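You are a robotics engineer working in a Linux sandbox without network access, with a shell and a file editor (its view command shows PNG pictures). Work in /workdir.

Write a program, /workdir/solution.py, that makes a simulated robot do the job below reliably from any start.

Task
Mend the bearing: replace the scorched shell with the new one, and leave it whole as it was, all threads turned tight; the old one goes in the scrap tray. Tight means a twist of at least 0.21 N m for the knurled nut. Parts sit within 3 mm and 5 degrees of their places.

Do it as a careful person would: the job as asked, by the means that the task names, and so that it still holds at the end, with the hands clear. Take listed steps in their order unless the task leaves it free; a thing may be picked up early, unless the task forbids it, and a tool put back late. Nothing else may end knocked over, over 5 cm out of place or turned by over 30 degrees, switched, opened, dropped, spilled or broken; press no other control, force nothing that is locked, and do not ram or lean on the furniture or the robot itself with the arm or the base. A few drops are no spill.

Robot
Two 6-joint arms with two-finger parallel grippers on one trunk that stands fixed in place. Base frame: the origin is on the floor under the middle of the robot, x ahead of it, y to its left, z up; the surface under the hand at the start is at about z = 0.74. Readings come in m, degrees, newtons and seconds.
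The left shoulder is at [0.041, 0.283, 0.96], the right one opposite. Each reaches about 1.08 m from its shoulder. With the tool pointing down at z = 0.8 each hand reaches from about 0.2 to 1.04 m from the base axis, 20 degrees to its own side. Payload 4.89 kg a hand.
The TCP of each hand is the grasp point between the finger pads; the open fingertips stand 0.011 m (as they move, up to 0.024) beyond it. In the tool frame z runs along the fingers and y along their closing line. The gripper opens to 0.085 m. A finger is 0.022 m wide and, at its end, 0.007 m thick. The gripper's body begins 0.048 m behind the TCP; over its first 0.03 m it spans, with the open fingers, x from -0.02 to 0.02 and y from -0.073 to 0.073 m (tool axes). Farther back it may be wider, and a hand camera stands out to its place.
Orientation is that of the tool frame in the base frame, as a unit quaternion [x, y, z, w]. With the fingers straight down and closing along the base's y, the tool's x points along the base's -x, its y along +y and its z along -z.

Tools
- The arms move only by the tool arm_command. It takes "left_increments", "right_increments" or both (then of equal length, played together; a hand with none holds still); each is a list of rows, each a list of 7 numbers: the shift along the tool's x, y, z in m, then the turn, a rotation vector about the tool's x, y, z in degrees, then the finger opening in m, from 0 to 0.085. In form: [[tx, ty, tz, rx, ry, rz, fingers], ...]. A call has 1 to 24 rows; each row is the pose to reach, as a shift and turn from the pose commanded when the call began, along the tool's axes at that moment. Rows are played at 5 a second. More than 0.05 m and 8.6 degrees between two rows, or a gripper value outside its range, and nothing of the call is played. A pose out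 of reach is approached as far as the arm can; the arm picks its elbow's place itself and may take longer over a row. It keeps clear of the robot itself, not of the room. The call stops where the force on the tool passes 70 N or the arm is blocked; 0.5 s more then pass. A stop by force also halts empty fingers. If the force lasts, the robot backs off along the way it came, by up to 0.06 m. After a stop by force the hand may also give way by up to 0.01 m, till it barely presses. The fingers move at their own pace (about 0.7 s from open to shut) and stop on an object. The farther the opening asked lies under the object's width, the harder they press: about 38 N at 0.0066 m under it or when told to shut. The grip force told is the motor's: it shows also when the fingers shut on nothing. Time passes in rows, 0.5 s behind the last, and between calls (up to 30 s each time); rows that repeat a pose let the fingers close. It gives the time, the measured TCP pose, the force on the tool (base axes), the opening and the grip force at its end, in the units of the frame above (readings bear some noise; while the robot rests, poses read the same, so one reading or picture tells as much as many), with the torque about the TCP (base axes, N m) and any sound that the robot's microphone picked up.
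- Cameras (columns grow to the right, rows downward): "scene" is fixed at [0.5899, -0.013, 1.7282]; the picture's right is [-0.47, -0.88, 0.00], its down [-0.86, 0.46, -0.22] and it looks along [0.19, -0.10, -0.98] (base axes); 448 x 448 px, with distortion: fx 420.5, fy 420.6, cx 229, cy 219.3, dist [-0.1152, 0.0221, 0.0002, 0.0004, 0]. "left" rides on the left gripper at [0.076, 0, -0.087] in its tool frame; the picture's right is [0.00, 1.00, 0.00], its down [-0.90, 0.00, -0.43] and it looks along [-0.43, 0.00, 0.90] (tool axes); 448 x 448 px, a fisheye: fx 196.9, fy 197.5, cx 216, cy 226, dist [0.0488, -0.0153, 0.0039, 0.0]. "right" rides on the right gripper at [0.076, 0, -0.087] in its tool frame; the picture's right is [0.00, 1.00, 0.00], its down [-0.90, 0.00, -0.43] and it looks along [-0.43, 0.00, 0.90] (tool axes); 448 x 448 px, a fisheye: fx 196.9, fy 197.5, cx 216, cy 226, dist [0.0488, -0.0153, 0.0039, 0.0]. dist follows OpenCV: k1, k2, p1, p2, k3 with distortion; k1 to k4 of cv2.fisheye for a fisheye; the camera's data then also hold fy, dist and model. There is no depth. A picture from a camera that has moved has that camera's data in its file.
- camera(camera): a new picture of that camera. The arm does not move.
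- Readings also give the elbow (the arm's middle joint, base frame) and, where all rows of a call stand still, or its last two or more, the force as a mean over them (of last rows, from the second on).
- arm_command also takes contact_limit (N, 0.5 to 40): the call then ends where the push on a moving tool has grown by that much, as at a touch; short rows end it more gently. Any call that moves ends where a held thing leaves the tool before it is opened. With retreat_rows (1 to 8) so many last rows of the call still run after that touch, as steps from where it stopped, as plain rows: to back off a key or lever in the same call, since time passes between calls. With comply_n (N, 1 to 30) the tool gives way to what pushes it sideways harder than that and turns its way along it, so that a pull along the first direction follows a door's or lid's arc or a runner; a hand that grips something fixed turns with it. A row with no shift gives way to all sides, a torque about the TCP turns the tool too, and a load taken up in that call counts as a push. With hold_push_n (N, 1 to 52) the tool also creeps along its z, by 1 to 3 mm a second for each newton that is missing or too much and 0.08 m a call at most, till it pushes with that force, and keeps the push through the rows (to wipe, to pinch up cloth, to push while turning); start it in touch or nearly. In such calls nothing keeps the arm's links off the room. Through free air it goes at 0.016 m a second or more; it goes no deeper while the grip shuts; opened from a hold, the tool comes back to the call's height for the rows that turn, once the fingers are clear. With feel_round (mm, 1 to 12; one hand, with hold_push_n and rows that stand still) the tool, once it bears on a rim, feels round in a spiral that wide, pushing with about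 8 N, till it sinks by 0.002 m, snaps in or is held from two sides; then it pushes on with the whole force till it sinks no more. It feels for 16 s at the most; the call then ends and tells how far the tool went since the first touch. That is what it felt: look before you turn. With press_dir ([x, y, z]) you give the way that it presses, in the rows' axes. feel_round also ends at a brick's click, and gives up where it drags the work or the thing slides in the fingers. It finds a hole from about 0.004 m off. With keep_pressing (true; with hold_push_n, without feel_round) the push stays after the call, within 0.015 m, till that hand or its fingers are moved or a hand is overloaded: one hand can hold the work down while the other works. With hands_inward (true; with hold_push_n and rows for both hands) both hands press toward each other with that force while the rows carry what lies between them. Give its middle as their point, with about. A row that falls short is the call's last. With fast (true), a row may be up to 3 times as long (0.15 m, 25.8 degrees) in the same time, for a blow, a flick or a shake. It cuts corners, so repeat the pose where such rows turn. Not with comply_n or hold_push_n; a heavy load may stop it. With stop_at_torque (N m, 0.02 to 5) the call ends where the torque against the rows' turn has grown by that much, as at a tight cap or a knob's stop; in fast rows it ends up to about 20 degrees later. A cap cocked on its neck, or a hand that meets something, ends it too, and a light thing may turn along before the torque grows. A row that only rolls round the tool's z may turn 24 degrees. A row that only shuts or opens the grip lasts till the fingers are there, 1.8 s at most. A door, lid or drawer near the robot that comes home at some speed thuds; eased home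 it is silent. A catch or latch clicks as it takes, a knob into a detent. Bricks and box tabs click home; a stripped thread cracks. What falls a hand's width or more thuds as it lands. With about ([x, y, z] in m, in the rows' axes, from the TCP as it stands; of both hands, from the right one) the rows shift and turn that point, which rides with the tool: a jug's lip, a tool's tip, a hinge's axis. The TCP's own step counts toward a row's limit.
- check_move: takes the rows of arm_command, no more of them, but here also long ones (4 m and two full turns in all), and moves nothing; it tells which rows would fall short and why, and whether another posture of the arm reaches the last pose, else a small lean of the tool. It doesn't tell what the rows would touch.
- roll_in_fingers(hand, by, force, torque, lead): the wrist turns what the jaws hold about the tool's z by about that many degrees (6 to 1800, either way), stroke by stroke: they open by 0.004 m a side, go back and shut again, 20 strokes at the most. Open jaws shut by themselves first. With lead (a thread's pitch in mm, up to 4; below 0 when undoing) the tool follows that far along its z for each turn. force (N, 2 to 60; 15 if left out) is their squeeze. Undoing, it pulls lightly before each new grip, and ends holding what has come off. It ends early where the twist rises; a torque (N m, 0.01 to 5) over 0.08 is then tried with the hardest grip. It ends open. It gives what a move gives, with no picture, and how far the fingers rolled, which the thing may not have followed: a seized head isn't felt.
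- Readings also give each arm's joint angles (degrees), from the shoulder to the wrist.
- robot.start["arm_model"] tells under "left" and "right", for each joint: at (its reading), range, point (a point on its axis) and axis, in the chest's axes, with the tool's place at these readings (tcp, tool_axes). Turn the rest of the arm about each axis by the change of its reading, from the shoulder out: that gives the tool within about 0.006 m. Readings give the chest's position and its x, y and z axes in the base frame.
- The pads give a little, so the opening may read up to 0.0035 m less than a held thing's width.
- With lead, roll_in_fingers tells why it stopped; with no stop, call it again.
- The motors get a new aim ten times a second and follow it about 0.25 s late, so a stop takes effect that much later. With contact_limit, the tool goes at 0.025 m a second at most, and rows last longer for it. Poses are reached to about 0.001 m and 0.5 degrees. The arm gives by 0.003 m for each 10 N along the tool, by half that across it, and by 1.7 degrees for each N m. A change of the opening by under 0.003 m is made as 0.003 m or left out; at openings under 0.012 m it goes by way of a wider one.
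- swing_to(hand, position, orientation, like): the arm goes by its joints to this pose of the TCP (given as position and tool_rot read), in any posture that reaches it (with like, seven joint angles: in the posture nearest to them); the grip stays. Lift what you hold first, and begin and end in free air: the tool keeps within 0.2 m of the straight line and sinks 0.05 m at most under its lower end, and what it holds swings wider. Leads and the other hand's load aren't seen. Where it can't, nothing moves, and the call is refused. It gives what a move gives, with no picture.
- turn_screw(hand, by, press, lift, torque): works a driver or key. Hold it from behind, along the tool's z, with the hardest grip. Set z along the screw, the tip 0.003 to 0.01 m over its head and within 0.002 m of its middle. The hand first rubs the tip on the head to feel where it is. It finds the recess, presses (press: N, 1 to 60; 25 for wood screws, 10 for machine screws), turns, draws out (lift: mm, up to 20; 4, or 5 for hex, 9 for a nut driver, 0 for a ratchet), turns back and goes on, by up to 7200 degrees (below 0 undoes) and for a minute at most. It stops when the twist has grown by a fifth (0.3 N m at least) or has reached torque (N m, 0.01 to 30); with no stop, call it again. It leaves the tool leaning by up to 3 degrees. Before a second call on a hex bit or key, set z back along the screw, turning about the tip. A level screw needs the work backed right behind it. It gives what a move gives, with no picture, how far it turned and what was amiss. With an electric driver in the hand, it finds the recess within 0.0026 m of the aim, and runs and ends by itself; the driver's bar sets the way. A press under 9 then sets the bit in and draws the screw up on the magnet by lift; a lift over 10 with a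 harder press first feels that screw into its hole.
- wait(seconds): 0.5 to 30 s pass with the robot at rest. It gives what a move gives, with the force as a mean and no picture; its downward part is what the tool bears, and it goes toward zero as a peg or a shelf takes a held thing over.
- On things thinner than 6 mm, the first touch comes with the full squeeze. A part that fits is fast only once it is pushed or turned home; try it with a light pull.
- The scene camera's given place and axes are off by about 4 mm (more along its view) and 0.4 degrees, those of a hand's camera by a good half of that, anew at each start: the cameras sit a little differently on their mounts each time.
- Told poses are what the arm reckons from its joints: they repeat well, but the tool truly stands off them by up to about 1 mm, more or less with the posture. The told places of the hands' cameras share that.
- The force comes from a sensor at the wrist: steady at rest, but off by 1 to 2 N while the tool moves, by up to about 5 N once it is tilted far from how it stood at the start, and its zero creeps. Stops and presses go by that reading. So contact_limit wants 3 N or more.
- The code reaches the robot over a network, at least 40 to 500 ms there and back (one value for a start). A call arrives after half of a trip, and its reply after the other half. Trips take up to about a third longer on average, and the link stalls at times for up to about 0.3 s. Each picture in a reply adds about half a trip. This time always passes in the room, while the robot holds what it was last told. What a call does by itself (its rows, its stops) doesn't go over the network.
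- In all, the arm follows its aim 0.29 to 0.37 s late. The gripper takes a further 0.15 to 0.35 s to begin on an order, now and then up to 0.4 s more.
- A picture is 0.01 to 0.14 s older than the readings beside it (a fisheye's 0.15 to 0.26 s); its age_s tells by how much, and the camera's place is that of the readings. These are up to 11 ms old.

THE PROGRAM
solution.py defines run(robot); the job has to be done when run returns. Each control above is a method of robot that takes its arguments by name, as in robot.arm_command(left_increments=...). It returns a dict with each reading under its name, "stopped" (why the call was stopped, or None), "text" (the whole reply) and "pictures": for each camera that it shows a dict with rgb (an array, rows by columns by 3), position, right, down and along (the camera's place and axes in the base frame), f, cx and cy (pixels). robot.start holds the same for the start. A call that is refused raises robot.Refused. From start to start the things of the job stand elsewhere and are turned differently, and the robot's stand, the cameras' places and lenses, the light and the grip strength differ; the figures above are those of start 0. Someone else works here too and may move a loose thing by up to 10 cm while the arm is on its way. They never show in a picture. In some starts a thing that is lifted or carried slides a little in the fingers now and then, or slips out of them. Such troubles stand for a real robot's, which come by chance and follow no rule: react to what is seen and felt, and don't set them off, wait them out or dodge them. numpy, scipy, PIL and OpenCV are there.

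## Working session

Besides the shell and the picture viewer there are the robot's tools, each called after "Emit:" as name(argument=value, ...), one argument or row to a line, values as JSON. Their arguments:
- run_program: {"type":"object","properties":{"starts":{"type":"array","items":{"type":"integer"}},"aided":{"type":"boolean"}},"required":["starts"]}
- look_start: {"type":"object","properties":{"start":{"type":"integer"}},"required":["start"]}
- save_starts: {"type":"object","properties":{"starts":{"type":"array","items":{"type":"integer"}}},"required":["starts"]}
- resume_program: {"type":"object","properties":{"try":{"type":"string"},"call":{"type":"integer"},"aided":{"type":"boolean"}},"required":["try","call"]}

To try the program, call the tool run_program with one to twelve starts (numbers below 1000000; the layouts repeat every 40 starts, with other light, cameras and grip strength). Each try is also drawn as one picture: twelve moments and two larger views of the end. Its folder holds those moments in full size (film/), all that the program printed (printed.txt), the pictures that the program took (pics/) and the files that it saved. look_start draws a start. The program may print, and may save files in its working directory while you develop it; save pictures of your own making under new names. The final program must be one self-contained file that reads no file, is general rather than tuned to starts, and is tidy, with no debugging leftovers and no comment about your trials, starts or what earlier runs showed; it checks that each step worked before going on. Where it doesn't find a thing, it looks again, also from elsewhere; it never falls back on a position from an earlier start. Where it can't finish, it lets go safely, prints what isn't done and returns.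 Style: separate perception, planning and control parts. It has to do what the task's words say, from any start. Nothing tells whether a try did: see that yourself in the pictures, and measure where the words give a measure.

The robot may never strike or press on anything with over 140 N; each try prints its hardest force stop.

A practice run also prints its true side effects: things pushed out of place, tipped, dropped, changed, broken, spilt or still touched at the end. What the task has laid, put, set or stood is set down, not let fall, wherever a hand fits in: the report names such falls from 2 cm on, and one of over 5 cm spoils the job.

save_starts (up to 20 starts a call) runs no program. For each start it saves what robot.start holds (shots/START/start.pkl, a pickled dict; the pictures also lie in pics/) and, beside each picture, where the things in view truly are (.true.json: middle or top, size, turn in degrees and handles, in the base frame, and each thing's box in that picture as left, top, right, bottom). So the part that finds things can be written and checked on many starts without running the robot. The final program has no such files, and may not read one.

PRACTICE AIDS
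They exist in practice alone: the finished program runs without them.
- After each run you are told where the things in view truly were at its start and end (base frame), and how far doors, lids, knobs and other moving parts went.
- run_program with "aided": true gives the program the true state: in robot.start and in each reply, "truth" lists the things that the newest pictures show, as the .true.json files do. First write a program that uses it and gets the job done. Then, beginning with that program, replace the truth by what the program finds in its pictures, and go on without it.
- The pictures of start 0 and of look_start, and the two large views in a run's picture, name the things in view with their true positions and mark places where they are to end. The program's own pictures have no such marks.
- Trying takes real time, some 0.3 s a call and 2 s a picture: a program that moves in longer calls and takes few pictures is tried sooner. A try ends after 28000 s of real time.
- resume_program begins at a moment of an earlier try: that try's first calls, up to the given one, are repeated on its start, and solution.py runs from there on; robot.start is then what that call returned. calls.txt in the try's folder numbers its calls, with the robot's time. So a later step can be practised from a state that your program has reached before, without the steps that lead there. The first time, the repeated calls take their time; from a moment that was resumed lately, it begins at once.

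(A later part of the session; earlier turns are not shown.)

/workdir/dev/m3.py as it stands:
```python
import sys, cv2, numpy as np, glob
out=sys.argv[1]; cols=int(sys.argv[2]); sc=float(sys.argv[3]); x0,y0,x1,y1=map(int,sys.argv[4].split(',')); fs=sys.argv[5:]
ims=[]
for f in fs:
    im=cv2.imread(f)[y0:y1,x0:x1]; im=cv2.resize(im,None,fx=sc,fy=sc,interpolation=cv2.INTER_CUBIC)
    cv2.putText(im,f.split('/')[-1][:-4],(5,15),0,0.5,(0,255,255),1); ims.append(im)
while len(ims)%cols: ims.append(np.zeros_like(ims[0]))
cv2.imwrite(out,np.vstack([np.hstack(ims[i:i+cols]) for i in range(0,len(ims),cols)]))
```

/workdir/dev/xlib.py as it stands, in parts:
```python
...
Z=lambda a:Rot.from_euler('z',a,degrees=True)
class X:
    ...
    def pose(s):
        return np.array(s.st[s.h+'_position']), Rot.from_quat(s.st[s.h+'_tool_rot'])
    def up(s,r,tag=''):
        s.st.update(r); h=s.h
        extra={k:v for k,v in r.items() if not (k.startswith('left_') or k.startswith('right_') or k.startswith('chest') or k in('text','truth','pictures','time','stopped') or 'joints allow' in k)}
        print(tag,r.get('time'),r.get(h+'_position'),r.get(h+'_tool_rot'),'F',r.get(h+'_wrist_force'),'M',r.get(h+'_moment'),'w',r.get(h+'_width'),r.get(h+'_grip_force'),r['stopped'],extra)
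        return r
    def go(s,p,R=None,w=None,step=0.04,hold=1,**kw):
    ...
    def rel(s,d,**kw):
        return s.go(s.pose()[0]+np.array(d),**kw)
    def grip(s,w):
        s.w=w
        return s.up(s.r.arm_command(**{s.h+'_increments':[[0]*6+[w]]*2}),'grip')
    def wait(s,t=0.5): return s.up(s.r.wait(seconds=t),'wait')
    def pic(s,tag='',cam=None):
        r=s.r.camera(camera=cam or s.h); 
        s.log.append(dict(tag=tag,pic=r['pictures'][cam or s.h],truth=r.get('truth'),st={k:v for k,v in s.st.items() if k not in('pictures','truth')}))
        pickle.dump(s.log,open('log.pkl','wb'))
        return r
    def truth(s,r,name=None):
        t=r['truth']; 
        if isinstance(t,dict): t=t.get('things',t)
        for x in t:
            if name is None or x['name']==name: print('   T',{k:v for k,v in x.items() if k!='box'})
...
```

View /workdir/view/a.png

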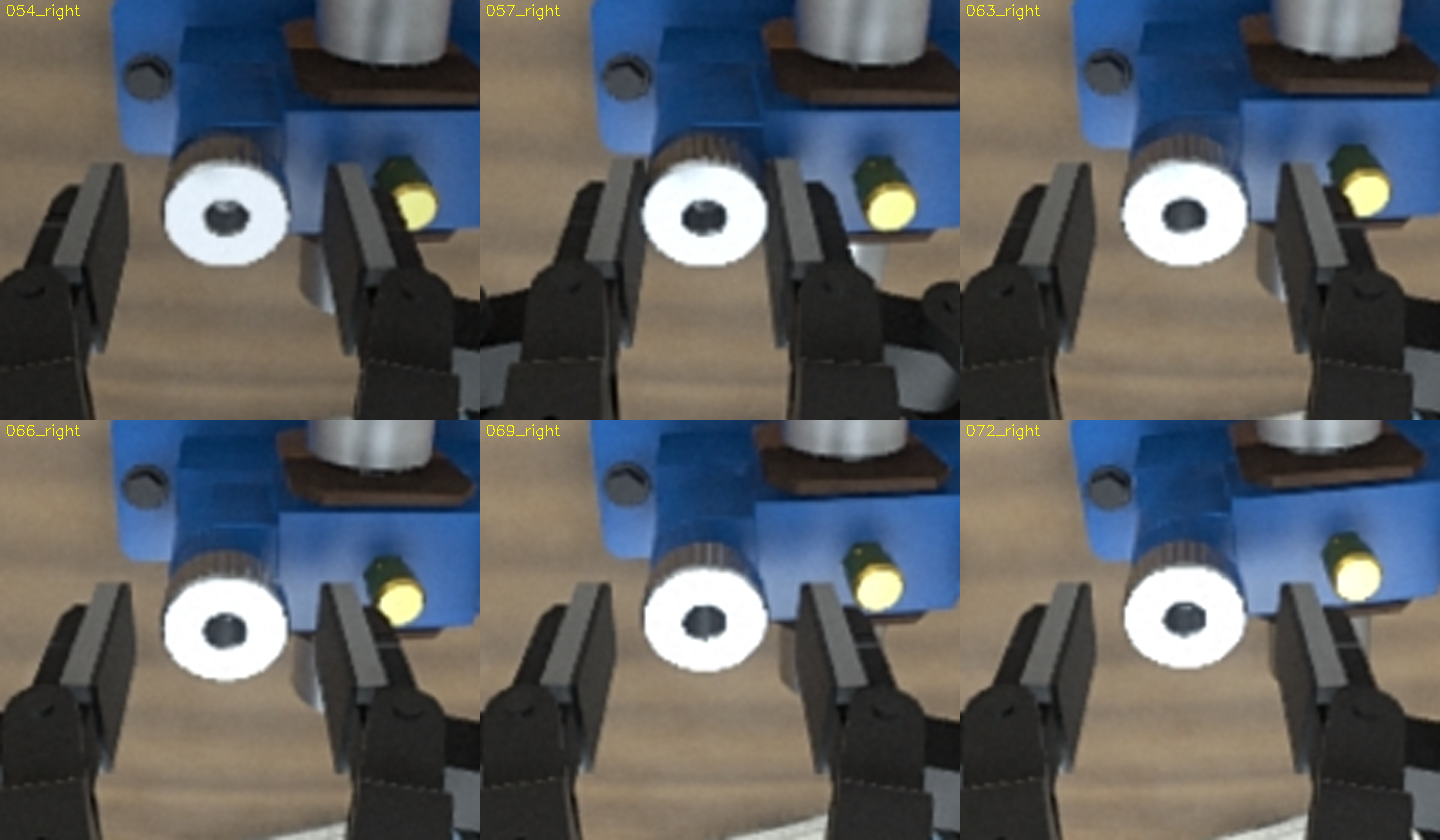

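```bash
cd /workdir; ls -la --time-style=full-iso runs/003_start0 | head -12
cat >> dev/xlib.py <<'E'
    def j6(s): return s.st[s.h+'_joint angles'][6]
    def spin(s,deg,w,dz=0.0,step=24,**kw):
        n=int(np.ceil(abs(deg)/step)); rows=[]
        if w!=s.w: rows=[[0]*6+[w]]
        s.w=w
        rows+=[[0,0,dz*(i+1)/n,0,0,deg*(i+1)/n,w] for i in range(n)]
        return s.up(s.r.arm_command(**{s.h+'_increments':rows},**kw),'spin j6=%.0f'%s.j6())
E
cat > dev/e2.py <<'E'
def run(robot):
    x=X(robot)
    spots=[[0.70,-0.08],[0.70,-0.14]]
    for k,ny in enumerate([-0.052,0.032]):
        x.go([0.81,ny,0.9],D,w=0.04)
        x.go([0.81,ny,0.847],D,step=0.02); x.go([0.81,ny,0.847],D)
        j=x.j6(); x.spin(20,0.04); sg=np.sign(x.j6()-j); print('sign',sg)
        x.spin(165-sg*x.j6(),0.038)
        for i in range(8):
            if i==0:
                x.spin(-10,0.02,step=2); x.spin(-320,0.02,dz=-0.00125*330/360)
            else: x.spin(-330,0.024,dz=-0.00125*330/360)
            if i>=5:
                r=x.pic('stroke'); x.truth(r,'knurled nut')
                z0=x.pose()[0][2]
                r=x.rel([0,0,0.008],contact_limit=4,step=0.001,hold=0)
                if not r['stopped']: break
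                p=x.pose()[0]; x.go([p[0],p[1],z0])
            x.spin(330,0.036)
        x.rel([0,0,0.02]); r=x.pic('off'); x.truth(r,'knurled nut')
        x.spin(165,x.w); x.go([0.81,ny,0.88],D); x.pic('off2')
        x.go(spots[k]+[0.88],D); x.go(spots[k]+[0.78],D); x.go(spots[k]+[0.765],D,contact_limit=4,step=0.002)
        x.grip(0.045); r=x.pic('nut down'); x.truth(r,'knurled nut')
        x.rel([0,0,0.04]); x.pic('nut above');x.rel([0,0,0.08])
    x.go([0.81,-0.01,0.88],D,w=0.06); x.pic('nonuts')
    x.go([0.81,-0.01,0.88],Z(90)*D); x.pic('nonuts')
    x.go([0.81,-0.01,0.828],Z(90)*D,step=0.01,contact_limit=8); x.pic('at cap')
    x.grip(0.02); r=x.pic('cap gripped'); x.truth(r)
    x.rel([0,0,0.06],step=0.005,contact_limit=20); r=x.pic('cap up'); x.truth(r)
E
cat dev/xlib.py dev/e2.py > solution.py
```

```text
total 8700
drwxr-xr-x 4 agent agent    4096 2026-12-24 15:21:21.194752973 +0000 .
drwxr-xr-x 4 agent agent    4096 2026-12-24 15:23:28.738747245 +0000 ..
-rw-r--r-- 1 agent agent     686 1970-01-01 00:00:00.000000000 +0000 calls.txt
drwxr-xr-x 2 agent agent    4096 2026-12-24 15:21:21.170752974 +0000 film
-rw-r--r-- 1 agent agent 1013826 1970-01-01 00:00:00.000000000 +0000 film.png
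-rw-r--r-- 1 agent agent 7850580 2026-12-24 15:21:11.454753411 +0000 log.pkl
drwxr-xr-x 2 agent agent    4096 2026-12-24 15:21:11.413940682 +0000 pics
-rw-r--r-- 1 agent agent   15984 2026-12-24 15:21:11.434753412 +0000 printed.txt
-rw-r--r-- 1 agent agent    1420 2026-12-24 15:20:03.164792501 +0000 solution.py
```

Emit:
run_program(
  starts=[0,1],
  aided=true,
)

```text
start 0: the program ran to its end; ended at 191 s after 84 calls; force stops 0; side effects: bar old shell is still touched; picture: runs/005_start0/film.png
truly, at the start (base frame, m): new shell middle [0.797, -0.262, 0.764], turned 131.0 degrees; bearing cap middle [0.81, -0.01, 0.808], turned -90.0 degrees; knurled nut middle [0.81, 0.032, 0.824], turned -90.0 degrees; knurled nut middle [0.81, -0.052, 0.824], turned -90.0 degrees; scorched shell middle [0.81, -0.01, 0.8], turned -90.0 degrees; scrap tray top [0.78, 0.175, 0.744], turned -90.0 degrees; parts board middle [0.839, -0.217, 0.747], turned -117.0 degrees; scrap tray middle [0.78, 0.175, 0.756], turned -90.0 degrees
truly, at the end (base frame, m): new shell middle [0.797, -0.262, 0.764], turned 131.0 degrees; bearing cap middle [0.811, -0.01, 0.868], turned -90.0 degrees; knurled nut middle [0.7, -0.139, 0.748], turned -135.0 degrees; knurled nut middle [0.7, -0.08, 0.748], turned -123.0 degrees; scorched shell middle [0.81, -0.01, 0.86], turned -90.0 degrees; scrap tray top [0.78, 0.175, 0.744], turned -90.0 degrees; scrap tray middle [0.78, 0.175, 0.756], turned -90.0 degrees; parts board middle [0.839, -0.217, 0.747], turned -117.0 degrees; leaflet middle [1.116, -0.006, 0.873], turned -73.0 degrees
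me': 'bearing cap', 'centre': [0.81, -0.01, 0.808], 'size': [0.112, 0.035, 0.045], 'yaw': -90.0, 'tilt': 0, 'foot_top_z': [0.786, 0.831]}
   T {'name': 'knurled nut', 'centre': [0.7, -0.139, 0.748], 'size': [0.028, 0.028, 0.017], 'yaw': -135.0, 'tilt': 0, 'foot_top_z': [0.74, 0.757]}
   T {'name': 'knurled nut', 'centre': [0.7, -0.08, 0.748], 'size': [0.028, 0.028, 0.017], 'yaw': -123.0, 'tilt': 0, 'foot_top_z': [0.74, 0.757]}
   T {'name': 'scorched shell', 'centre': [0.809, -0.01, 0.801], 'size': [0.05, 0.045, 0.029], 'yaw': -90.0, 'tilt': 0, 'foot_top_z': [0.786, 0.815]}
   T {'name': 'scrap tray', 'top': [0.78, 0.175, 0.744], 'size': [0.124, 0.114], 'yaw': -90.0}
   T {'name': 'scrap tray', 'centre': [0.78, 0.175, 0.756], 'size': [0.13, 0.12, 0.032], 'yaw': -90.0, 'tilt': 0, 'foot_top_z': [0.74, 0.772]}
   T {'name': 'parts board', 'centre': [0.839, -0.217, 0.747], 'size': [0.09, 0.09, 0.014], 'yaw': -117.0, 'tilt': 0, 'foot_top_z': [0.74, 0.754]}
   T {'name': 'leaflet', 'centre': [1.116, -0.006, 0.873], 'size': [0.42, 0.193, 0.265], 'yaw': -73.0, 'tilt': 0, 'foot_top_z': [0.74, 1.005]}
go 190.4 [0.81, -0.0098, 0.8881] [-0.705, 0.709, -0.003, -0.002] F [-0.3, 0.1, -6.9] M [0.0, -0.03, -0.01] w 0.0446 37.4 None {}
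   T {'name': 'new shell', 'centre': [0.797, -0.262, 0.764], 'size': [0.05, 0.045, 0.029], 'yaw': 131.0, 'tilt': 20, 'foot_top_z': [0.74, 0.788]}
   T {'name': 'bearing cap', 'centre': [0.811, -0.01, 0.868], 'size': [0.112, 0.035, 0.045], 'yaw': -90.0, 'tilt': 0, 'foot_top_z': [0.845, 0.89]}
   T {'name': 'knurled nut', 'centre': [0.7, -0.139, 0.748], 'size': [0.028, 0.028, 0.017], 'yaw': -135.0, 'tilt': 0, 'foot_top_z': [0.74, 0.757]}
   T {'name': 'knurled nut', 'centre': [0.7, -0.08, 0.748], 'size': [0.028, 0.028, 0.017], 'yaw': -123.0, 'tilt': 0, 'foot_top_z': [0.74, 0.757]}
   T {'name': 'scorched shell', 'centre': [0.81, -0.01, 0.86], 'size': [0.05, 0.045, 0.029], 'yaw': -90.0, 'tilt': 0, 'foot_top_z': [0.846, 0.875]}
   T {'name': 'scrap tray', 'top': [0.78, 0.175, 0.744], 'size': [0.124, 0.114], 'yaw': -90.0}
   T {'name': 'scrap tray', 'centre': [0.78, 0.175, 0.756], 'size': [0.13, 0.12, 0.032], 'yaw': -90.0, 'tilt': 0, 'foot_top_z': [0.74, 0.772]}
   T {'name': 'parts board', 'centre': [0.839, -0.217, 0.747], 'size': [0.09, 0.09, 0.014], 'yaw': -117.0, 'tilt': 0, 'foot_top_z': [0.74, 0.754]}
   T {'name': 'leaflet', 'centre': [1.116, -0.006, 0.873], 'size': [0.42, 0.193, 0.265], 'yaw': -73.0, 'tilt': 0, 'foot_top_z': [0.74, 1.005]}

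start 1: the program ran to its end; ended at 190 s after 84 calls; force stops 0; side effects: bar old shell is still touched; picture: runs/005_start1/film.png
truly, at the start (base frame, m): new shell middle [0.894, -0.104, 0.754], turned -149.0 degrees; bearing cap middle [0.81, -0.01, 0.808], turned -90.0 degrees; knurled nut middle [0.81, 0.032, 0.824], turned -90.0 degrees; knurled nut middle [0.81, -0.052, 0.824], turned -90.0 degrees; scorched shell middle [0.81, -0.01, 0.8], turned -90.0 degrees; scrap tray top [0.78, 0.175, 0.744], turned -90.0 degrees; parts board middle [0.77, -0.175, 0.747], turned -90.0 degrees; scrap tray middle [0.78, 0.175, 0.756], turned -90.0 degrees
truly, at the end (base frame, m): new shell middle [0.894, -0.104, 0.754], turned -149.0 degrees; bearing cap middle [0.81, -0.01, 0.868], turned -90.0 degrees; knurled nut middle [0.701, -0.14, 0.748], turned -136.0 degrees; knurled nut middle [0.7, -0.08, 0.748], turned -124.0 degrees; scorched shell middle [0.81, -0.01, 0.86], turned -90.0 degrees; scrap tray top [0.78, 0.175, 0.744], turned -90.0 degrees; parts board middle [0.77, -0.175, 0.747], turned -90.0 degrees; scrap tray middle [0.78, 0.175, 0.756], turned -90.0 degrees; leaflet middle [1.117, -0.078, 0.873], turned -105.0 degrees
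ame': 'bearing cap', 'centre': [0.81, -0.01, 0.808], 'size': [0.112, 0.035, 0.045], 'yaw': -90.0, 'tilt': 0, 'foot_top_z': [0.786, 0.831]}
   T {'name': 'knurled nut', 'centre': [0.701, -0.14, 0.748], 'size': [0.028, 0.028, 0.017], 'yaw': -136.0, 'tilt': 0, 'foot_top_z': [0.74, 0.757]}
   T {'name': 'knurled nut', 'centre': [0.7, -0.08, 0.748], 'size': [0.028, 0.028, 0.017], 'yaw': -124.0, 'tilt': 0, 'foot_top_z': [0.74, 0.757]}
   T {'name': 'scorched shell', 'centre': [0.81, -0.01, 0.801], 'size': [0.05, 0.045, 0.029], 'yaw': -90.0, 'tilt': 0, 'foot_top_z': [0.786, 0.815]}
   T {'name': 'scrap tray', 'top': [0.78, 0.175, 0.744], 'size': [0.124, 0.114], 'yaw': -90.0}
   T {'name': 'parts board', 'centre': [0.77, -0.175, 0.747], 'size': [0.09, 0.09, 0.014], 'yaw': -90.0, 'tilt': 0, 'foot_top_z': [0.74, 0.754]}
   T {'name': 'scrap tray', 'centre': [0.78, 0.175, 0.756], 'size': [0.13, 0.12, 0.032], 'yaw': -90.0, 'tilt': 0, 'foot_top_z': [0.74, 0.772]}
   T {'name': 'leaflet', 'centre': [1.117, -0.078, 0.873], 'size': [0.42, 0.193, 0.265], 'yaw': -105.0, 'tilt': 0, 'foot_top_z': [0.74, 1.005]}
go 190.1 [0.8104, -0.0101, 0.8877] [-0.706, 0.708, 0.001, -0.001] F [0.2, -0.3, -7.0] M [0.04, 0.02, -0.03] w 0.0445 39.6 None {}
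   T {'name': 'new shell', 'centre': [0.894, -0.104, 0.754], 'size': [0.05, 0.045, 0.029], 'yaw': -149.0, 'tilt': 0, 'foot_top_z': [0.74, 0.769]}
   T {'name': 'bearing cap', 'centre': [0.81, -0.01, 0.868], 'size': [0.112, 0.035, 0.045], 'yaw': -90.0, 'tilt': 0, 'foot_top_z': [0.845, 0.89]}
   T {'name': 'knurled nut', 'centre': [0.701, -0.14, 0.748], 'size': [0.028, 0.028, 0.017], 'yaw': -136.0, 'tilt': 0, 'foot_top_z': [0.74, 0.757]}
   T {'name': 'knurled nut', 'centre': [0.7, -0.08, 0.748], 'size': [0.028, 0.028, 0.017], 'yaw': -124.0, 'tilt': 0, 'foot_top_z': [0.74, 0.757]}
   T {'name': 'scorched shell', 'centre': [0.81, -0.01, 0.86], 'size': [0.05, 0.045, 0.029], 'yaw': -90.0, 'tilt': 0, 'foot_top_z': [0.846, 0.875]}
   T {'name': 'scrap tray', 'top': [0.78, 0.175, 0.744], 'size': [0.124, 0.114], 'yaw': -90.0}
   T {'name': 'parts board', 'centre': [0.77, -0.175, 0.747], 'size': [0.09, 0.09, 0.014], 'yaw': -90.0, 'tilt': 0, 'foot_top_z': [0.74, 0.754]}
   T {'name': 'scrap tray', 'centre': [0.78, 0.175, 0.756], 'size': [0.13, 0.12, 0.032], 'yaw': -90.0, 'tilt': 0, 'foot_top_z': [0.74, 0.772]}
   T {'name': 'leaflet', 'centre': [1.117, -0.078, 0.873], 'size': [0.42, 0.193, 0.265], 'yaw': -105.0, 'tilt': 0, 'foot_top_z': [0.74, 1.005]}
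```

```bash
cd /workdir; ls -la --time-style=full-iso runs/005_start*/printed.txt; grep -v "^   T" runs/005_start0/printed.txt | sed -e 's/stopped in row.*/STOP/' | cut -c1-150 | head -44; grep -v "^   T" runs/005_start0/printed.txt | sed -e 's/stopped in row.*/STOP/' | cut -c1-150 | tail -8;  ls runs/005_start0/pics/*png | xargs -n1 basename | tr '\n' ' '; grep "T.*knurled" runs/005_start0/printed.txt | head -8
```

```text
-rw-r--r-- 1 agent agent 14824 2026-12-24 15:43:08.730694253 +0000 runs/005_start0/printed.txt
-rw-r--r-- 1 agent agent 14834 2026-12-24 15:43:04.750694432 +0000 runs/005_start1/printed.txt
go 2.5 [0.8097, -0.0521, 0.8996] [0.0, 1.0, 0.0, 0.0] F [-0.4, 0.3, 0.2] M [-0.05, -0.04, 0.01] w 0.0399 0.0 None {}
go 4.2 [0.8101, -0.0522, 0.8469] [0.0, 1.0, 0.0, 0.0] F [-0.4, -0.1, 0.6] M [0.01, -0.02, 0.02] w 0.0399 0.0 None {}
go 5.4 [0.8101, -0.0522, 0.8472] [0.0, 1.0, 0.0, 0.0] F [-0.5, -0.1, 0.4] M [0.03, -0.03, 0.03] w 0.0399 0.0 None {}
spin j6=17 6.4 [0.8101, -0.0522, 0.8471] [0.175, 0.985, 0.0, 0.0] F [-0.3, 0.1, 0.4] M [-0.01, -0.03, 0.01] w 0.0399 0.1 None {}
sign 1.0
spin j6=37 8.6 [0.8101, -0.0522, 0.8471] [0.962, 0.274, -0.001, 0.0] F [-0.5, 0.3, 0.3] M [-0.04, -0.05, 0.02] w 0.0399 0.0 None {}
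spin j6=165 11.2 [0.81, -0.052, 0.8472] [0.934, 0.358, -0.001, 0.0] F [-0.7, 0.1, 0.4] M [-0.02, -0.06, 0.0] w 0.0281 36.5 None {}
spin j6=155 14.9 [0.8103, -0.052, 0.8485] [1.0, 0.017, -0.001, 0.0] F [-0.2, -0.1, 0.9] M [0.04, -0.05, -0.03] w 0.0281 37.3 None {}
spin j6=-165 19.1 [0.8102, -0.052, 0.8485] [0.962, 0.275, -0.001, 0.0] F [0.0, 0.3, 0.4] M [-0.05, -0.01, 0.02] w 0.036 0.0 None {}
spin j6=165 23.5 [0.81, -0.0519, 0.8498] [1.0, 0.017, -0.001, -0.001] F [0.1, 0.0, 0.3] M [-0.01, 0.0, -0.02] w 0.0281 18.5 None {}
spin j6=-165 27.7 [0.81, -0.052, 0.8499] [0.961, 0.276, -0.002, 0.0] F [-0.4, -0.2, 0.2] M [0.03, -0.02, 0.01] w 0.0363 0.1 None {}
spin j6=165 32.0 [0.8101, -0.0517, 0.851] [1.0, 0.017, -0.001, -0.001] F [-0.5, 0.0, 1.6] M [-0.05, -0.03, -0.01] w 0.0281 18.6 None {}
spin j6=-165 36.2 [0.8099, -0.0518, 0.8502] [0.961, 0.276, -0.001, -0.001] F [-0.5, 0.2, 0.4] M [-0.05, -0.06, 0.01] w 0.0363 0.1 None {}
spin j6=165 40.4 [0.8102, -0.0521, 0.8515] [1.0, 0.019, -0.001, -0.001] F [-0.6, -0.1, 0.2] M [0.01, -0.08, -0.01] w 0.0281 17.8 None {}
spin j6=-165 44.6 [0.8103, -0.0521, 0.8518] [0.961, 0.276, -0.001, -0.001] F [-0.4, 0.2, -0.1] M [-0.02, -0.04, 0.0] w 0.0363 0.2 None {}
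spin j6=165 48.9 [0.8104, -0.052, 0.8531] [1.0, 0.018, -0.001, -0.001] F [-0.4, 0.5, 0.3] M [-0.07, -0.06, -0.02] w 0.0281 18.0 None {}
spin j6=-165 53.1 [0.8105, -0.0519, 0.8526] [0.961, 0.276, -0.001, -0.001] F [-0.5, -0.2, 0.1] M [0.02, -0.05, 0.02] w 0.0363 0.1 None {}
spin j6=165 57.5 [0.81, -0.0519, 0.8538] [1.0, 0.018, 0.0, 0.0] F [-0.4, 0.1, 0.6] M [0.02, -0.06, -0.04] w 0.0281 18.0 None {}
go 59.3 [0.81, -0.0519, 0.8538] [1.0, 0.018, 0.0, 0.001] F [-0.9, -0.3, -0.5] M [0.05, -0.05, 0.01] w 0.0281 17.8 STOP
go 60.5 [0.81, -0.0519, 0.8538] [1.0, 0.018, 0.0, 0.001] F [-0.4, -0.4, -0.1] M [0.07, -0.03, 0.01] w 0.0281 18.0 None {}
spin j6=-165 64.5 [0.8104, -0.0521, 0.8539] [0.961, 0.275, -0.001, 0.001] F [-0.4, -0.6, 0.1] M [0.07, -0.04, 0.01] w 0.0363 0.1 None {}
spin j6=165 68.9 [0.8103, -0.052, 0.8548] [1.0, 0.018, -0.002, 0.002] F [-0.4, 0.2, 0.1] M [-0.02, -0.06, 0.0] w 0.0281 17.8 None {}
go 71.9 [0.8099, -0.0523, 0.8627] [1.0, 0.018, -0.002, 0.002] F [-0.2, 0.4, -1.1] M [-0.06, -0.01, 0.0] w 0.0281 18.2 None {}
go 73.1 [0.8098, -0.0522, 0.883] [1.0, 0.018, -0.002, 0.002] F [-0.2, -0.1, -0.7] M [0.03, -0.01, -0.01] w 0.0281 18.2 None {}
spin j6=-165 75.6 [0.81, -0.0523, 0.8827] [-0.149, 0.989, -0.002, -0.001] F [-0.4, 0.1, -0.4] M [-0.02, -0.03, 0.0] w 0.0281 17.6 None {}
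go 77.1 [0.8102, -0.0519, 0.8803] [-0.001, 1.0, 0.001, 0.001] F [-0.6, 0.2, -0.4] M [-0.01, -0.07, 0.01] w 0.0281 18.4 None {}
go 79.1 [0.6994, -0.0794, 0.8797] [-0.001, 1.0, 0.001, 0.001] F [-0.2, 0.0, -0.4] M [0.01, -0.02, 0.01] w 0.0281 17.7 None {}
go 80.7 [0.7, -0.0799, 0.7804] [0.003, 1.0, 0.0, -0.002] F [-0.1, 0.3, -0.2] M [-0.03, 0.0, 0.02] w 0.0281 18.1 None {}
go 82.9 [0.7002, -0.0797, 0.7714] [0.003, 1.0, 0.0, -0.002] F [-0.7, -0.2, 0.7] M [0.02, -0.05, 0.03] w 0.0281 17.9 STOP
grip 84.5 [0.7002, -0.0797, 0.7714] [0.003, 1.0, 0.0, -0.002] F [-0.5, 0.1, 0.4] M [-0.02, -0.04, 0.02] w 0.0452 0.0 None {}
go 86.1 [0.6998, -0.0801, 0.8113] [-0.002, 1.0, 0.001, 0.0] F [-0.3, 0.2, 0.1] M [-0.02, -0.04, 0.01] w 0.0452 0.1 None {}
go 87.8 [0.6998, -0.08, 0.8918] [-0.002, 1.0, 0.001, 0.0] F [-0.1, 0.2, 0.2] M [-0.05, 0.0, 0.0] w 0.0452 0.0 None {}
go 89.6 [0.81, 0.032, 0.899] [0.002, 1.0, -0.002, -0.003] F [-0.5, -0.3, 0.4] M [0.06, -0.05, 0.01] w 0.0403 0.1 None {}
go 91.2 [0.8105, 0.0314, 0.8468] [-0.001, 1.0, 0.0, 0.004] F [-0.5, 0.1, 0.9] M [-0.02, -0.05, 0.03] w 0.0403 0.0 None {}
go 92.4 [0.8099, 0.032, 0.8472] [0.003, 1.0, 0.003, -0.001] F [0.0, 0.3, 0.4] M [-0.05, 0.02, 0.01] w 0.0403 0.0 None {}
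spin j6=23 93.6 [0.8098, 0.032, 0.847] [0.175, 0.985, 0.003, 0.0] F [-0.3, 0.1, 0.5] M [-0.01, -0.02, 0.02] w 0.0403 0.1 None {}
sign 1.0
spin j6=42 95.8 [0.8098, 0.032, 0.8473] [0.948, 0.317, 0.0, -0.001] F [-0.4, 0.2, 0.0] M [-0.01, -0.03, 0.0] w 0.0373 0.0 None {}
spin j6=165 98.2 [0.81, 0.0318, 0.8477] [0.916, 0.401, 0.0, -0.001] F [-0.5, -0.1, 0.6] M [0.0, -0.06, -0.01] w 0.0277 36.3 None {}
spin j6=155 101.8 [0.8098, 0.0322, 0.8491] [0.998, 0.062, 0.0, -0.001] F [-0.1, -0.2, 0.3] M [0.02, 0.01, -0.02] w 0.0277 37.5 None {}
spin j6=-165 106.0 [0.8097, 0.0322, 0.849] [0.948, 0.318, 0.0, 0.0] F [-0.6, -0.2, 0.5] M [0.04, -0.08, 0.01] w 0.037 0.1 None {}
spin j6=165 110.2 [0.81, 0.0321, 0.8502] [0.998, 0.063, -0.002, 0.0] F [-0.1, 0.2, 0.8] M [0.0, 0.01, -0.02] w 0.0277 17.7 None {}
spin j6=-165 114.6 [0.8099, 0.0322, 0.8499] [0.947, 0.32, 0.0, -0.002] F [-0.1, 0.3, 0.2] M [-0.03, 0.01, -0.01] w 0.036 0.0 None {}
spin j6=165 118.8 [0.8099, 0.0319, 0.8509] [0.998, 0.064, -0.001, 0.0] F [-0.4, -0.1, 0.4] M [0.05, -0.03, -0.01] w 0.0277 18.2 None {}
grip 172.0 [0.6998, -0.1395, 0.7713] [-0.002, 1.0, -0.001, -0.002] F [-0.4, -0.1, 0.4] M [0.02, -0.04, 0.02] w 0.0449 0.0 None {}
go 173.8 [0.6998, -0.1396, 0.812] [-0.002, 1.0, -0.001, -0.002] F [-0.2, -0.2, 0.0] M [0.05, -0.02, -0.01] w 0.0449 0.1 None {}
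go 175.4 [0.6995, -0.1404, 0.8918] [-0.002, 1.0, -0.001, -0.002] F [0.1, 0.2, 0.8] M [-0.02, 0.04, -0.01] w 0.0449 0.0 None {}
go 177.5 [0.8102, -0.0102, 0.8799] [0.004, 1.0, -0.001, 0.002] F [-0.7, 0.2, 0.0] M [-0.03, -0.09, -0.01] w 0.0607 0.0 None {}
go 181.2 [0.811, -0.0105, 0.8799] [0.709, -0.705, -0.002, -0.001] F [-0.4, -0.4, 0.4] M [0.08, -0.05, 0.01] w 0.0607 0.1 None {}
go 184.5 [0.8094, -0.0095, 0.8278] [-0.705, 0.709, -0.003, -0.002] F [-0.1, 0.0, 0.5] M [0.01, 0.01, 0.03] w 0.0607 0.1 None {}
grip 186.6 [0.8094, -0.0096, 0.828] [-0.705, 0.709, -0.003, -0.002] F [-0.4, -0.2, 1.1] M [0.01, 0.01, 0.04] w 0.0446 37.8 None {}
go 190.4 [0.81, -0.0098, 0.8881] [-0.705, 0.709, -0.003, -0.002] F [-0.3, 0.1, -6.9] M [0.0, -0.03, -0.01] w 0.0446 37.4 None {}
000_left.png 000_right.png 000_scene.png 025_right.png 032_right.png 036_right.png 040_right.png 046_right.png 048_right.png 075_right.png 081_right.png 084_right.png 088_right.png 093_right.png 096_right.png 099_right.png 101_right.png 104_right.png 106_right.png 108_right.png    T {'name': 'knurled nut', 'centre': [0.81, 0.032, 0.824], 'size': [0.028, 0.028, 0.017], 'yaw': -90.0, 'tilt': 0, 'foot_top_z': [0.816, 0.833]}
   T {'name': 'knurled nut', 'centre': [0.81, -0.052, 0.831], 'size': [0.028, 0.028, 0.017], 'yaw': 89.0, 'tilt': 0, 'foot_top_z': [0.823, 0.84]}
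   T {'name': 'knurled nut', 'centre': [0.81, 0.032, 0.824], 'size': [0.028, 0.028, 0.017], 'yaw': -90.0, 'tilt': 0, 'foot_top_z': [0.816, 0.833]}
   T {'name': 'knurled nut', 'centre': [0.81, -0.052, 0.832], 'size': [0.028, 0.028, 0.017], 'yaw': 59.0, 'tilt': 0, 'foot_top_z': [0.823, 0.841]}
   T {'name': 'knurled nut', 'centre': [0.81, 0.032, 0.824], 'size': [0.028, 0.028, 0.017], 'yaw': -90.0, 'tilt': 0, 'foot_top_z': [0.816, 0.833]}
   T {'name': 'knurled nut', 'centre': [0.809, -0.052, 0.86], 'size': [0.028, 0.028, 0.017], 'yaw': 59.0, 'tilt': 0, 'foot_top_z': [0.852, 0.869]}
   T {'name': 'knurled nut', 'centre': [0.81, 0.032, 0.824], 'size': [0.028, 0.028, 0.017], 'yaw': -90.0, 'tilt': 0, 'foot_top_z': [0.816, 0.833]}
   T {'name': 'knurled nut', 'centre': [0.7, -0.08, 0.748], 'size': [0.028, 0.028, 0.017], 'yaw': -123.0, 'tilt': 0, 'foot_top_z': [0.74, 0.757]}
```

```bash
cd /workdir; P=runs/005_start0/pics; python3 dev/m3.py view/a.png 3 2.4 100,110,340,330 $P/040_right.png $P/046_right.png $P/048_right.png $P/099_right.png $P/101_right.png $P/104_right.png $P/106_right.png $P/108_right.png $P/088_right.png; tail -12 runs/005_start0/calls.txt
```

```text
73 173.9 s camera
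74 175.4 s arm_command
75 177.5 s arm_command
76 177.7 s camera
77 181.2 s arm_command
78 181.3 s camera
79 184.5 s arm_command
80 184.7 s camera
81 186.6 s arm_command
82 186.8 s camera
83 190.4 s arm_command
84 190.7 s camera
```

View /workdir/view/a.png

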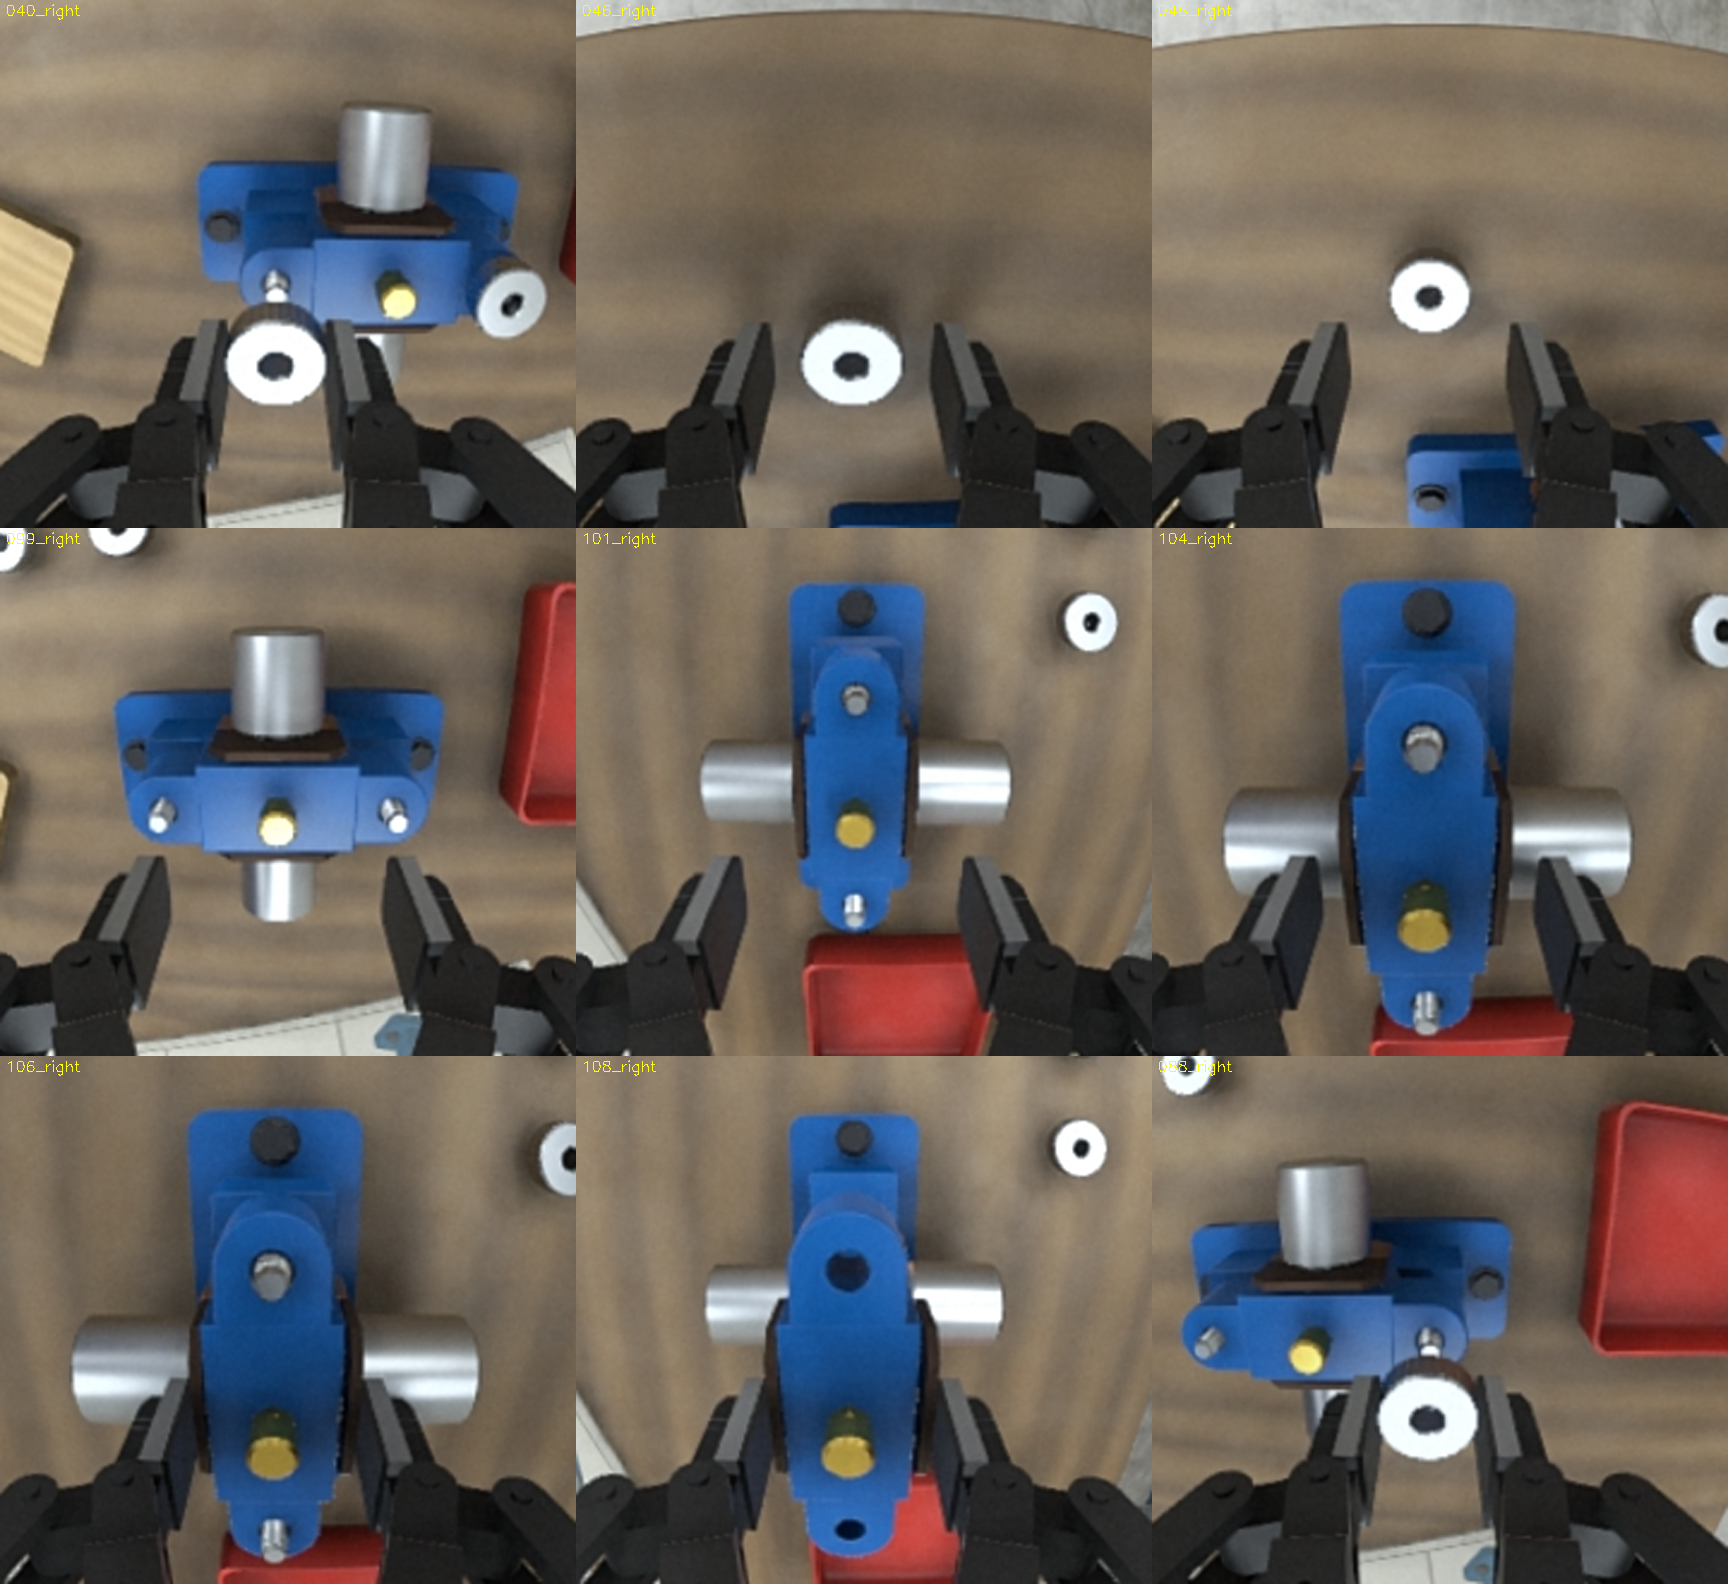

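```bash
cd /workdir; cat > dev/e3.py <<'E'
def run(robot):
    x=X(robot); x.w=0.06
    l=X(robot,'left'); l.log=x.log
    x.wait(); l.st.update(x.st)
    Rx=lambda a:Rot.from_euler('x',a,degrees=True)
    Ry=lambda a:Rot.from_euler('y',a,degrees=True)
    x.go([0.81,-0.01,0.845],Z(90)*D,step=0.02,w=0.05); 
    x.go([0.81,-0.01,0.8365],Z(90)*D,step=0.004,contact_limit=8); x.pic('at cap')
    x.grip(0.02); r=x.pic('cap gripped'); x.truth(r,'bearing cap')
    x.rel([0,0,0.06],step=0.01); r=x.pic('cap up'); x.truth(r,'bearing cap'); x.truth(r,'scorched shell')
    x.go([0.70,-0.02,1.0],Z(90)*D); x.go([0.70,-0.02,1.0],D); r=x.pic('cap high');x.truth(r,'bearing cap')
    l.go([0.74,0.2,0.97],Rx(-90)*D,w=0.085); l.go([0.75,0.10,0.95],Rx(-90)*D); l.pic('cap end')
    l.go([0.75,0.14,0.95],Rx(-90)*D)
    x.go([0.70,-0.02,1.0],Z(90)*D); x.go([0.70,-0.02,1.0],Z(0)*D)
    x.spin(-90,x.w); l.go([0.74,0.03,0.96],Rx(-90)*D);l.pic('cap side a');x.pic('r')
    l.go([0.74,0.14,0.95],Rx(-90)*D); 
    x.go([0.70,-0.02,1.0],D); l.go([0.74,0.05,0.96],Rx(-90)*D);r=l.pic('cap side b'); x.truth(r,'bearing cap')
    l.go([0.74,0.05,0.90],Rx(-90)*D);l.pic('cap side c')
    l.go([0.70,0.25,1.0],Rx(-90)*D)
    x.go([0.70,-0.22,0.85],D); x.go([0.70,-0.22,0.80],D); x.go([0.70,-0.22,0.78],D,contact_limit=6,step=0.002); x.grip(0.06)
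    x.rel([0,0,0.05]); r=x.pic('cap table'); x.truth(r,'bearing cap')
    x.go([0.70,-0.22,0.86],Z(90)*D); x.pic('cap table')
    x.go([0.81,-0.01,0.88],Z(90)*D); x.pic('old')
    x.go([0.81,-0.01,0.87],Z(45)*D); x.pic('old')
    x.go([0.81,-0.01,0.86],D); x.pic('old')
    x.go([0.76,-0.01,0.83],Ry(-35)*D,w=0.085); x.pic('old side')
    x.go([0.81,-0.01,0.86],D,w=0.056)
    x.go([0.81,-0.01,0.812],D,step=0.004,contact_limit=6); x.pic('at old'); x.grip(0.02); r=x.pic('old gripped'); x.truth(r,'scorched shell')
    x.rel([0,0,0.06],step=0.01); r=x.pic('old up'); x.truth(r,'scorched shell')
    x.go([0.70,-0.02,1.0],D); 
    l.go([0.74,0.03,0.97],Rx(-90)*D);r=l.pic('shell a'); x.truth(r,'scorched shell')
    l.go([0.74,0.14,0.95],Rx(-90)*D); x.go([0.70,-0.02,1.0],Z(-90)*D); l.go([0.74,0.03,0.97],Rx(-90)*D);l.pic('shell b')
    l.go([0.74,0.03,0.92],Rx(-90)*D);l.pic('shell c')
    l.go([0.60,0.35,1.05],Rx(-90)*D); l.go([0.55,0.4,1.05],D)
    x.go([0.78,0.175,0.85],D); x.go([0.78,0.175,0.78],D); x.go([0.78,0.175,0.76],D,contact_limit=5,step=0.002); x.grip(0.056)
    x.rel([0,0,0.08]); r=x.pic('tray'); x.truth(r,'scorched shell')
    x.go([0.81,-0.01,0.87],D); x.pic('bare')
    x.go([0.81,-0.01,0.87],Z(90)*D); x.pic('bare')
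    x.go([0.81,-0.01,0.87],D); x.go([0.76,-0.01,0.83],Ry(-35)*D,w=0.085); x.pic('bare side')
    x.go([0.78,-0.01,0.9],D)
E
cat dev/xlib.py dev/e3.py > solution.py
```

```text
(no output)
```

Emit:
resume_program(
  try="005_start0",
  call=78,
  aided=true,
)

```text
start 0: the program ran to its end; ended at 301 s after 76 calls; force stops 1, the hardest at 70 N; side effects: none; picture: runs/006_start0/film.png
truly, at the start (base frame, m): new shell middle [0.797, -0.262, 0.764], turned 131.0 degrees; bearing cap middle [0.81, -0.01, 0.808], turned -90.0 degrees; knurled nut middle [0.81, 0.032, 0.824], turned -90.0 degrees; knurled nut middle [0.81, -0.052, 0.824], turned -90.0 degrees; scorched shell middle [0.81, -0.01, 0.8], turned -90.0 degrees; scrap tray top [0.78, 0.175, 0.744], turned -90.0 degrees; parts board middle [0.839, -0.217, 0.747], turned -117.0 degrees; scrap tray middle [0.78, 0.175, 0.756], turned -90.0 degrees
truly, at the end (base frame, m): new shell middle [0.797, -0.262, 0.764], turned 131.0 degrees; bearing cap middle [0.7, -0.22, 0.762], turned -180.0 degrees; knurled nut middle [0.7, -0.139, 0.748], turned -135.0 degrees; knurled nut middle [0.7, -0.08, 0.748], turned -123.0 degrees; scorched shell middle [0.81, -0.01, 0.8], turned -90.0 degrees; scrap tray top [0.78, 0.175, 0.744], turned -90.0 degrees; scrap tray middle [0.78, 0.175, 0.756], turned -90.0 degrees; parts board middle [0.839, -0.217, 0.747], turned -117.0 degrees; leaflet middle [1.116, -0.006, 0.873], turned -73.0 degrees
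1, 0.2, 0.0] M [-0.02, 0.0, -0.02] w 0.0851 0.0 None {'stops so far': '1, the hardest at 70 N'}
go 279.2 [0.7714, 0.1559, 0.865] [0.077, 0.997, 0.003, 0.003] F [0.0, -0.4, 0.1] M [0.05, 0.0, 0.01] w 0.0205 0.2 None {'right hand out of reach, approached as far as the arm can': 'row 11 (row 11: joint 3 at its end (1 is at the shoulder); short by 0.005 m and 1.0 degrees)', 'stops so far': '1, the hardest at 70 N'}
go 280.4 [0.7731, 0.1629, 0.8272] [0.044, 0.999, 0.003, 0.002] F [-0.1, -0.2, 0.4] M [0.04, 0.03, 0.01] w 0.0205 0.0 None {'right hand out of reach, approached as far as the arm can': 'row 2 (row 2: joint 3 at its end (1 is at the shoulder); short by 0.02 m and 2.0 degrees)', 'stops so far': '1, the hardest at 70 N'}
go 284.1 [0.7753, 0.1679, 0.7885] [0.018, 1.0, 0.004, 0.003] F [0.3, 0.2, 0.6] M [-0.03, 0.06, 0.02] w 0.0205 0.1 None {'right hand out of reach, approached as far as the arm can': 'row 14 (row 14: joint 3 at its end (1 is at the shoulder); short by 0.004 m and 0.0 degrees)', 'stops so far': '1, the hardest at 70 N'}
grip 285.9 [0.7754, 0.1679, 0.7885] [0.018, 1.0, 0.004, 0.003] F [0.4, 0.1, 0.8] M [-0.02, 0.09, 0.03] w 0.0564 0.0 None {'stops so far': '1, the hardest at 70 N'}
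go 286.9 [0.7739, 0.167, 0.8182] [0.018, 1.0, 0.006, 0.004] F [-0.1, 0.2, 0.0] M [-0.01, 0.01, 0.0] w 0.0564 0.1 None {'right hand out of reach, approached as far as the arm can': 'row 1 (row 1: joint 3 at its end (1 is at the shoulder); short by 0.01 m and 0.0 degrees)', 'stops so far': '1, the hardest at 70 N'}
   T {'name': 'scorched shell', 'centre': [0.81, -0.01, 0.8], 'size': [0.05, 0.045, 0.029], 'yaw': -90.0, 'tilt': 0, 'foot_top_z': [0.786, 0.815]}
go 289.3 [0.8098, -0.0101, 0.8709] [0.003, 1.0, 0.0, -0.001] F [-0.1, 0.1, 0.6] M [0.01, 0.03, -0.01] w 0.0564 0.0 None {'stops so far': '1, the hardest at 70 N'}
go 293.0 [0.81, -0.0093, 0.8695] [0.708, -0.706, 0.001, -0.002] F [-0.2, -0.5, 0.2] M [0.07, -0.01, 0.02] w 0.0564 0.0 None {'stops so far': '1, the hardest at 70 N'}
go 296.7 [0.81, -0.0103, 0.8698] [-0.002, 1.0, -0.001, -0.001] F [-0.1, 0.4, 0.2] M [-0.05, 0.0, 0.02] w 0.0564 0.2 None {'stops so far': '1, the hardest at 70 N'}
go 298.7 [0.76, -0.0097, 0.8302] [0.0, 0.953, -0.002, 0.302] F [-0.1, -0.3, -0.2] M [0.04, 0.02, 0.04] w 0.0851 0.1 None {'stops so far': '1, the hardest at 70 N'}
go 301.1 [0.7798, -0.0105, 0.9004] [0.003, 1.0, 0.003, 0.002] F [-0.2, -0.1, 0.0] M [0.02, 0.01, 0.0] w 0.0851 0.0 None {'stops so far': '1, the hardest at 70 N'}
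```

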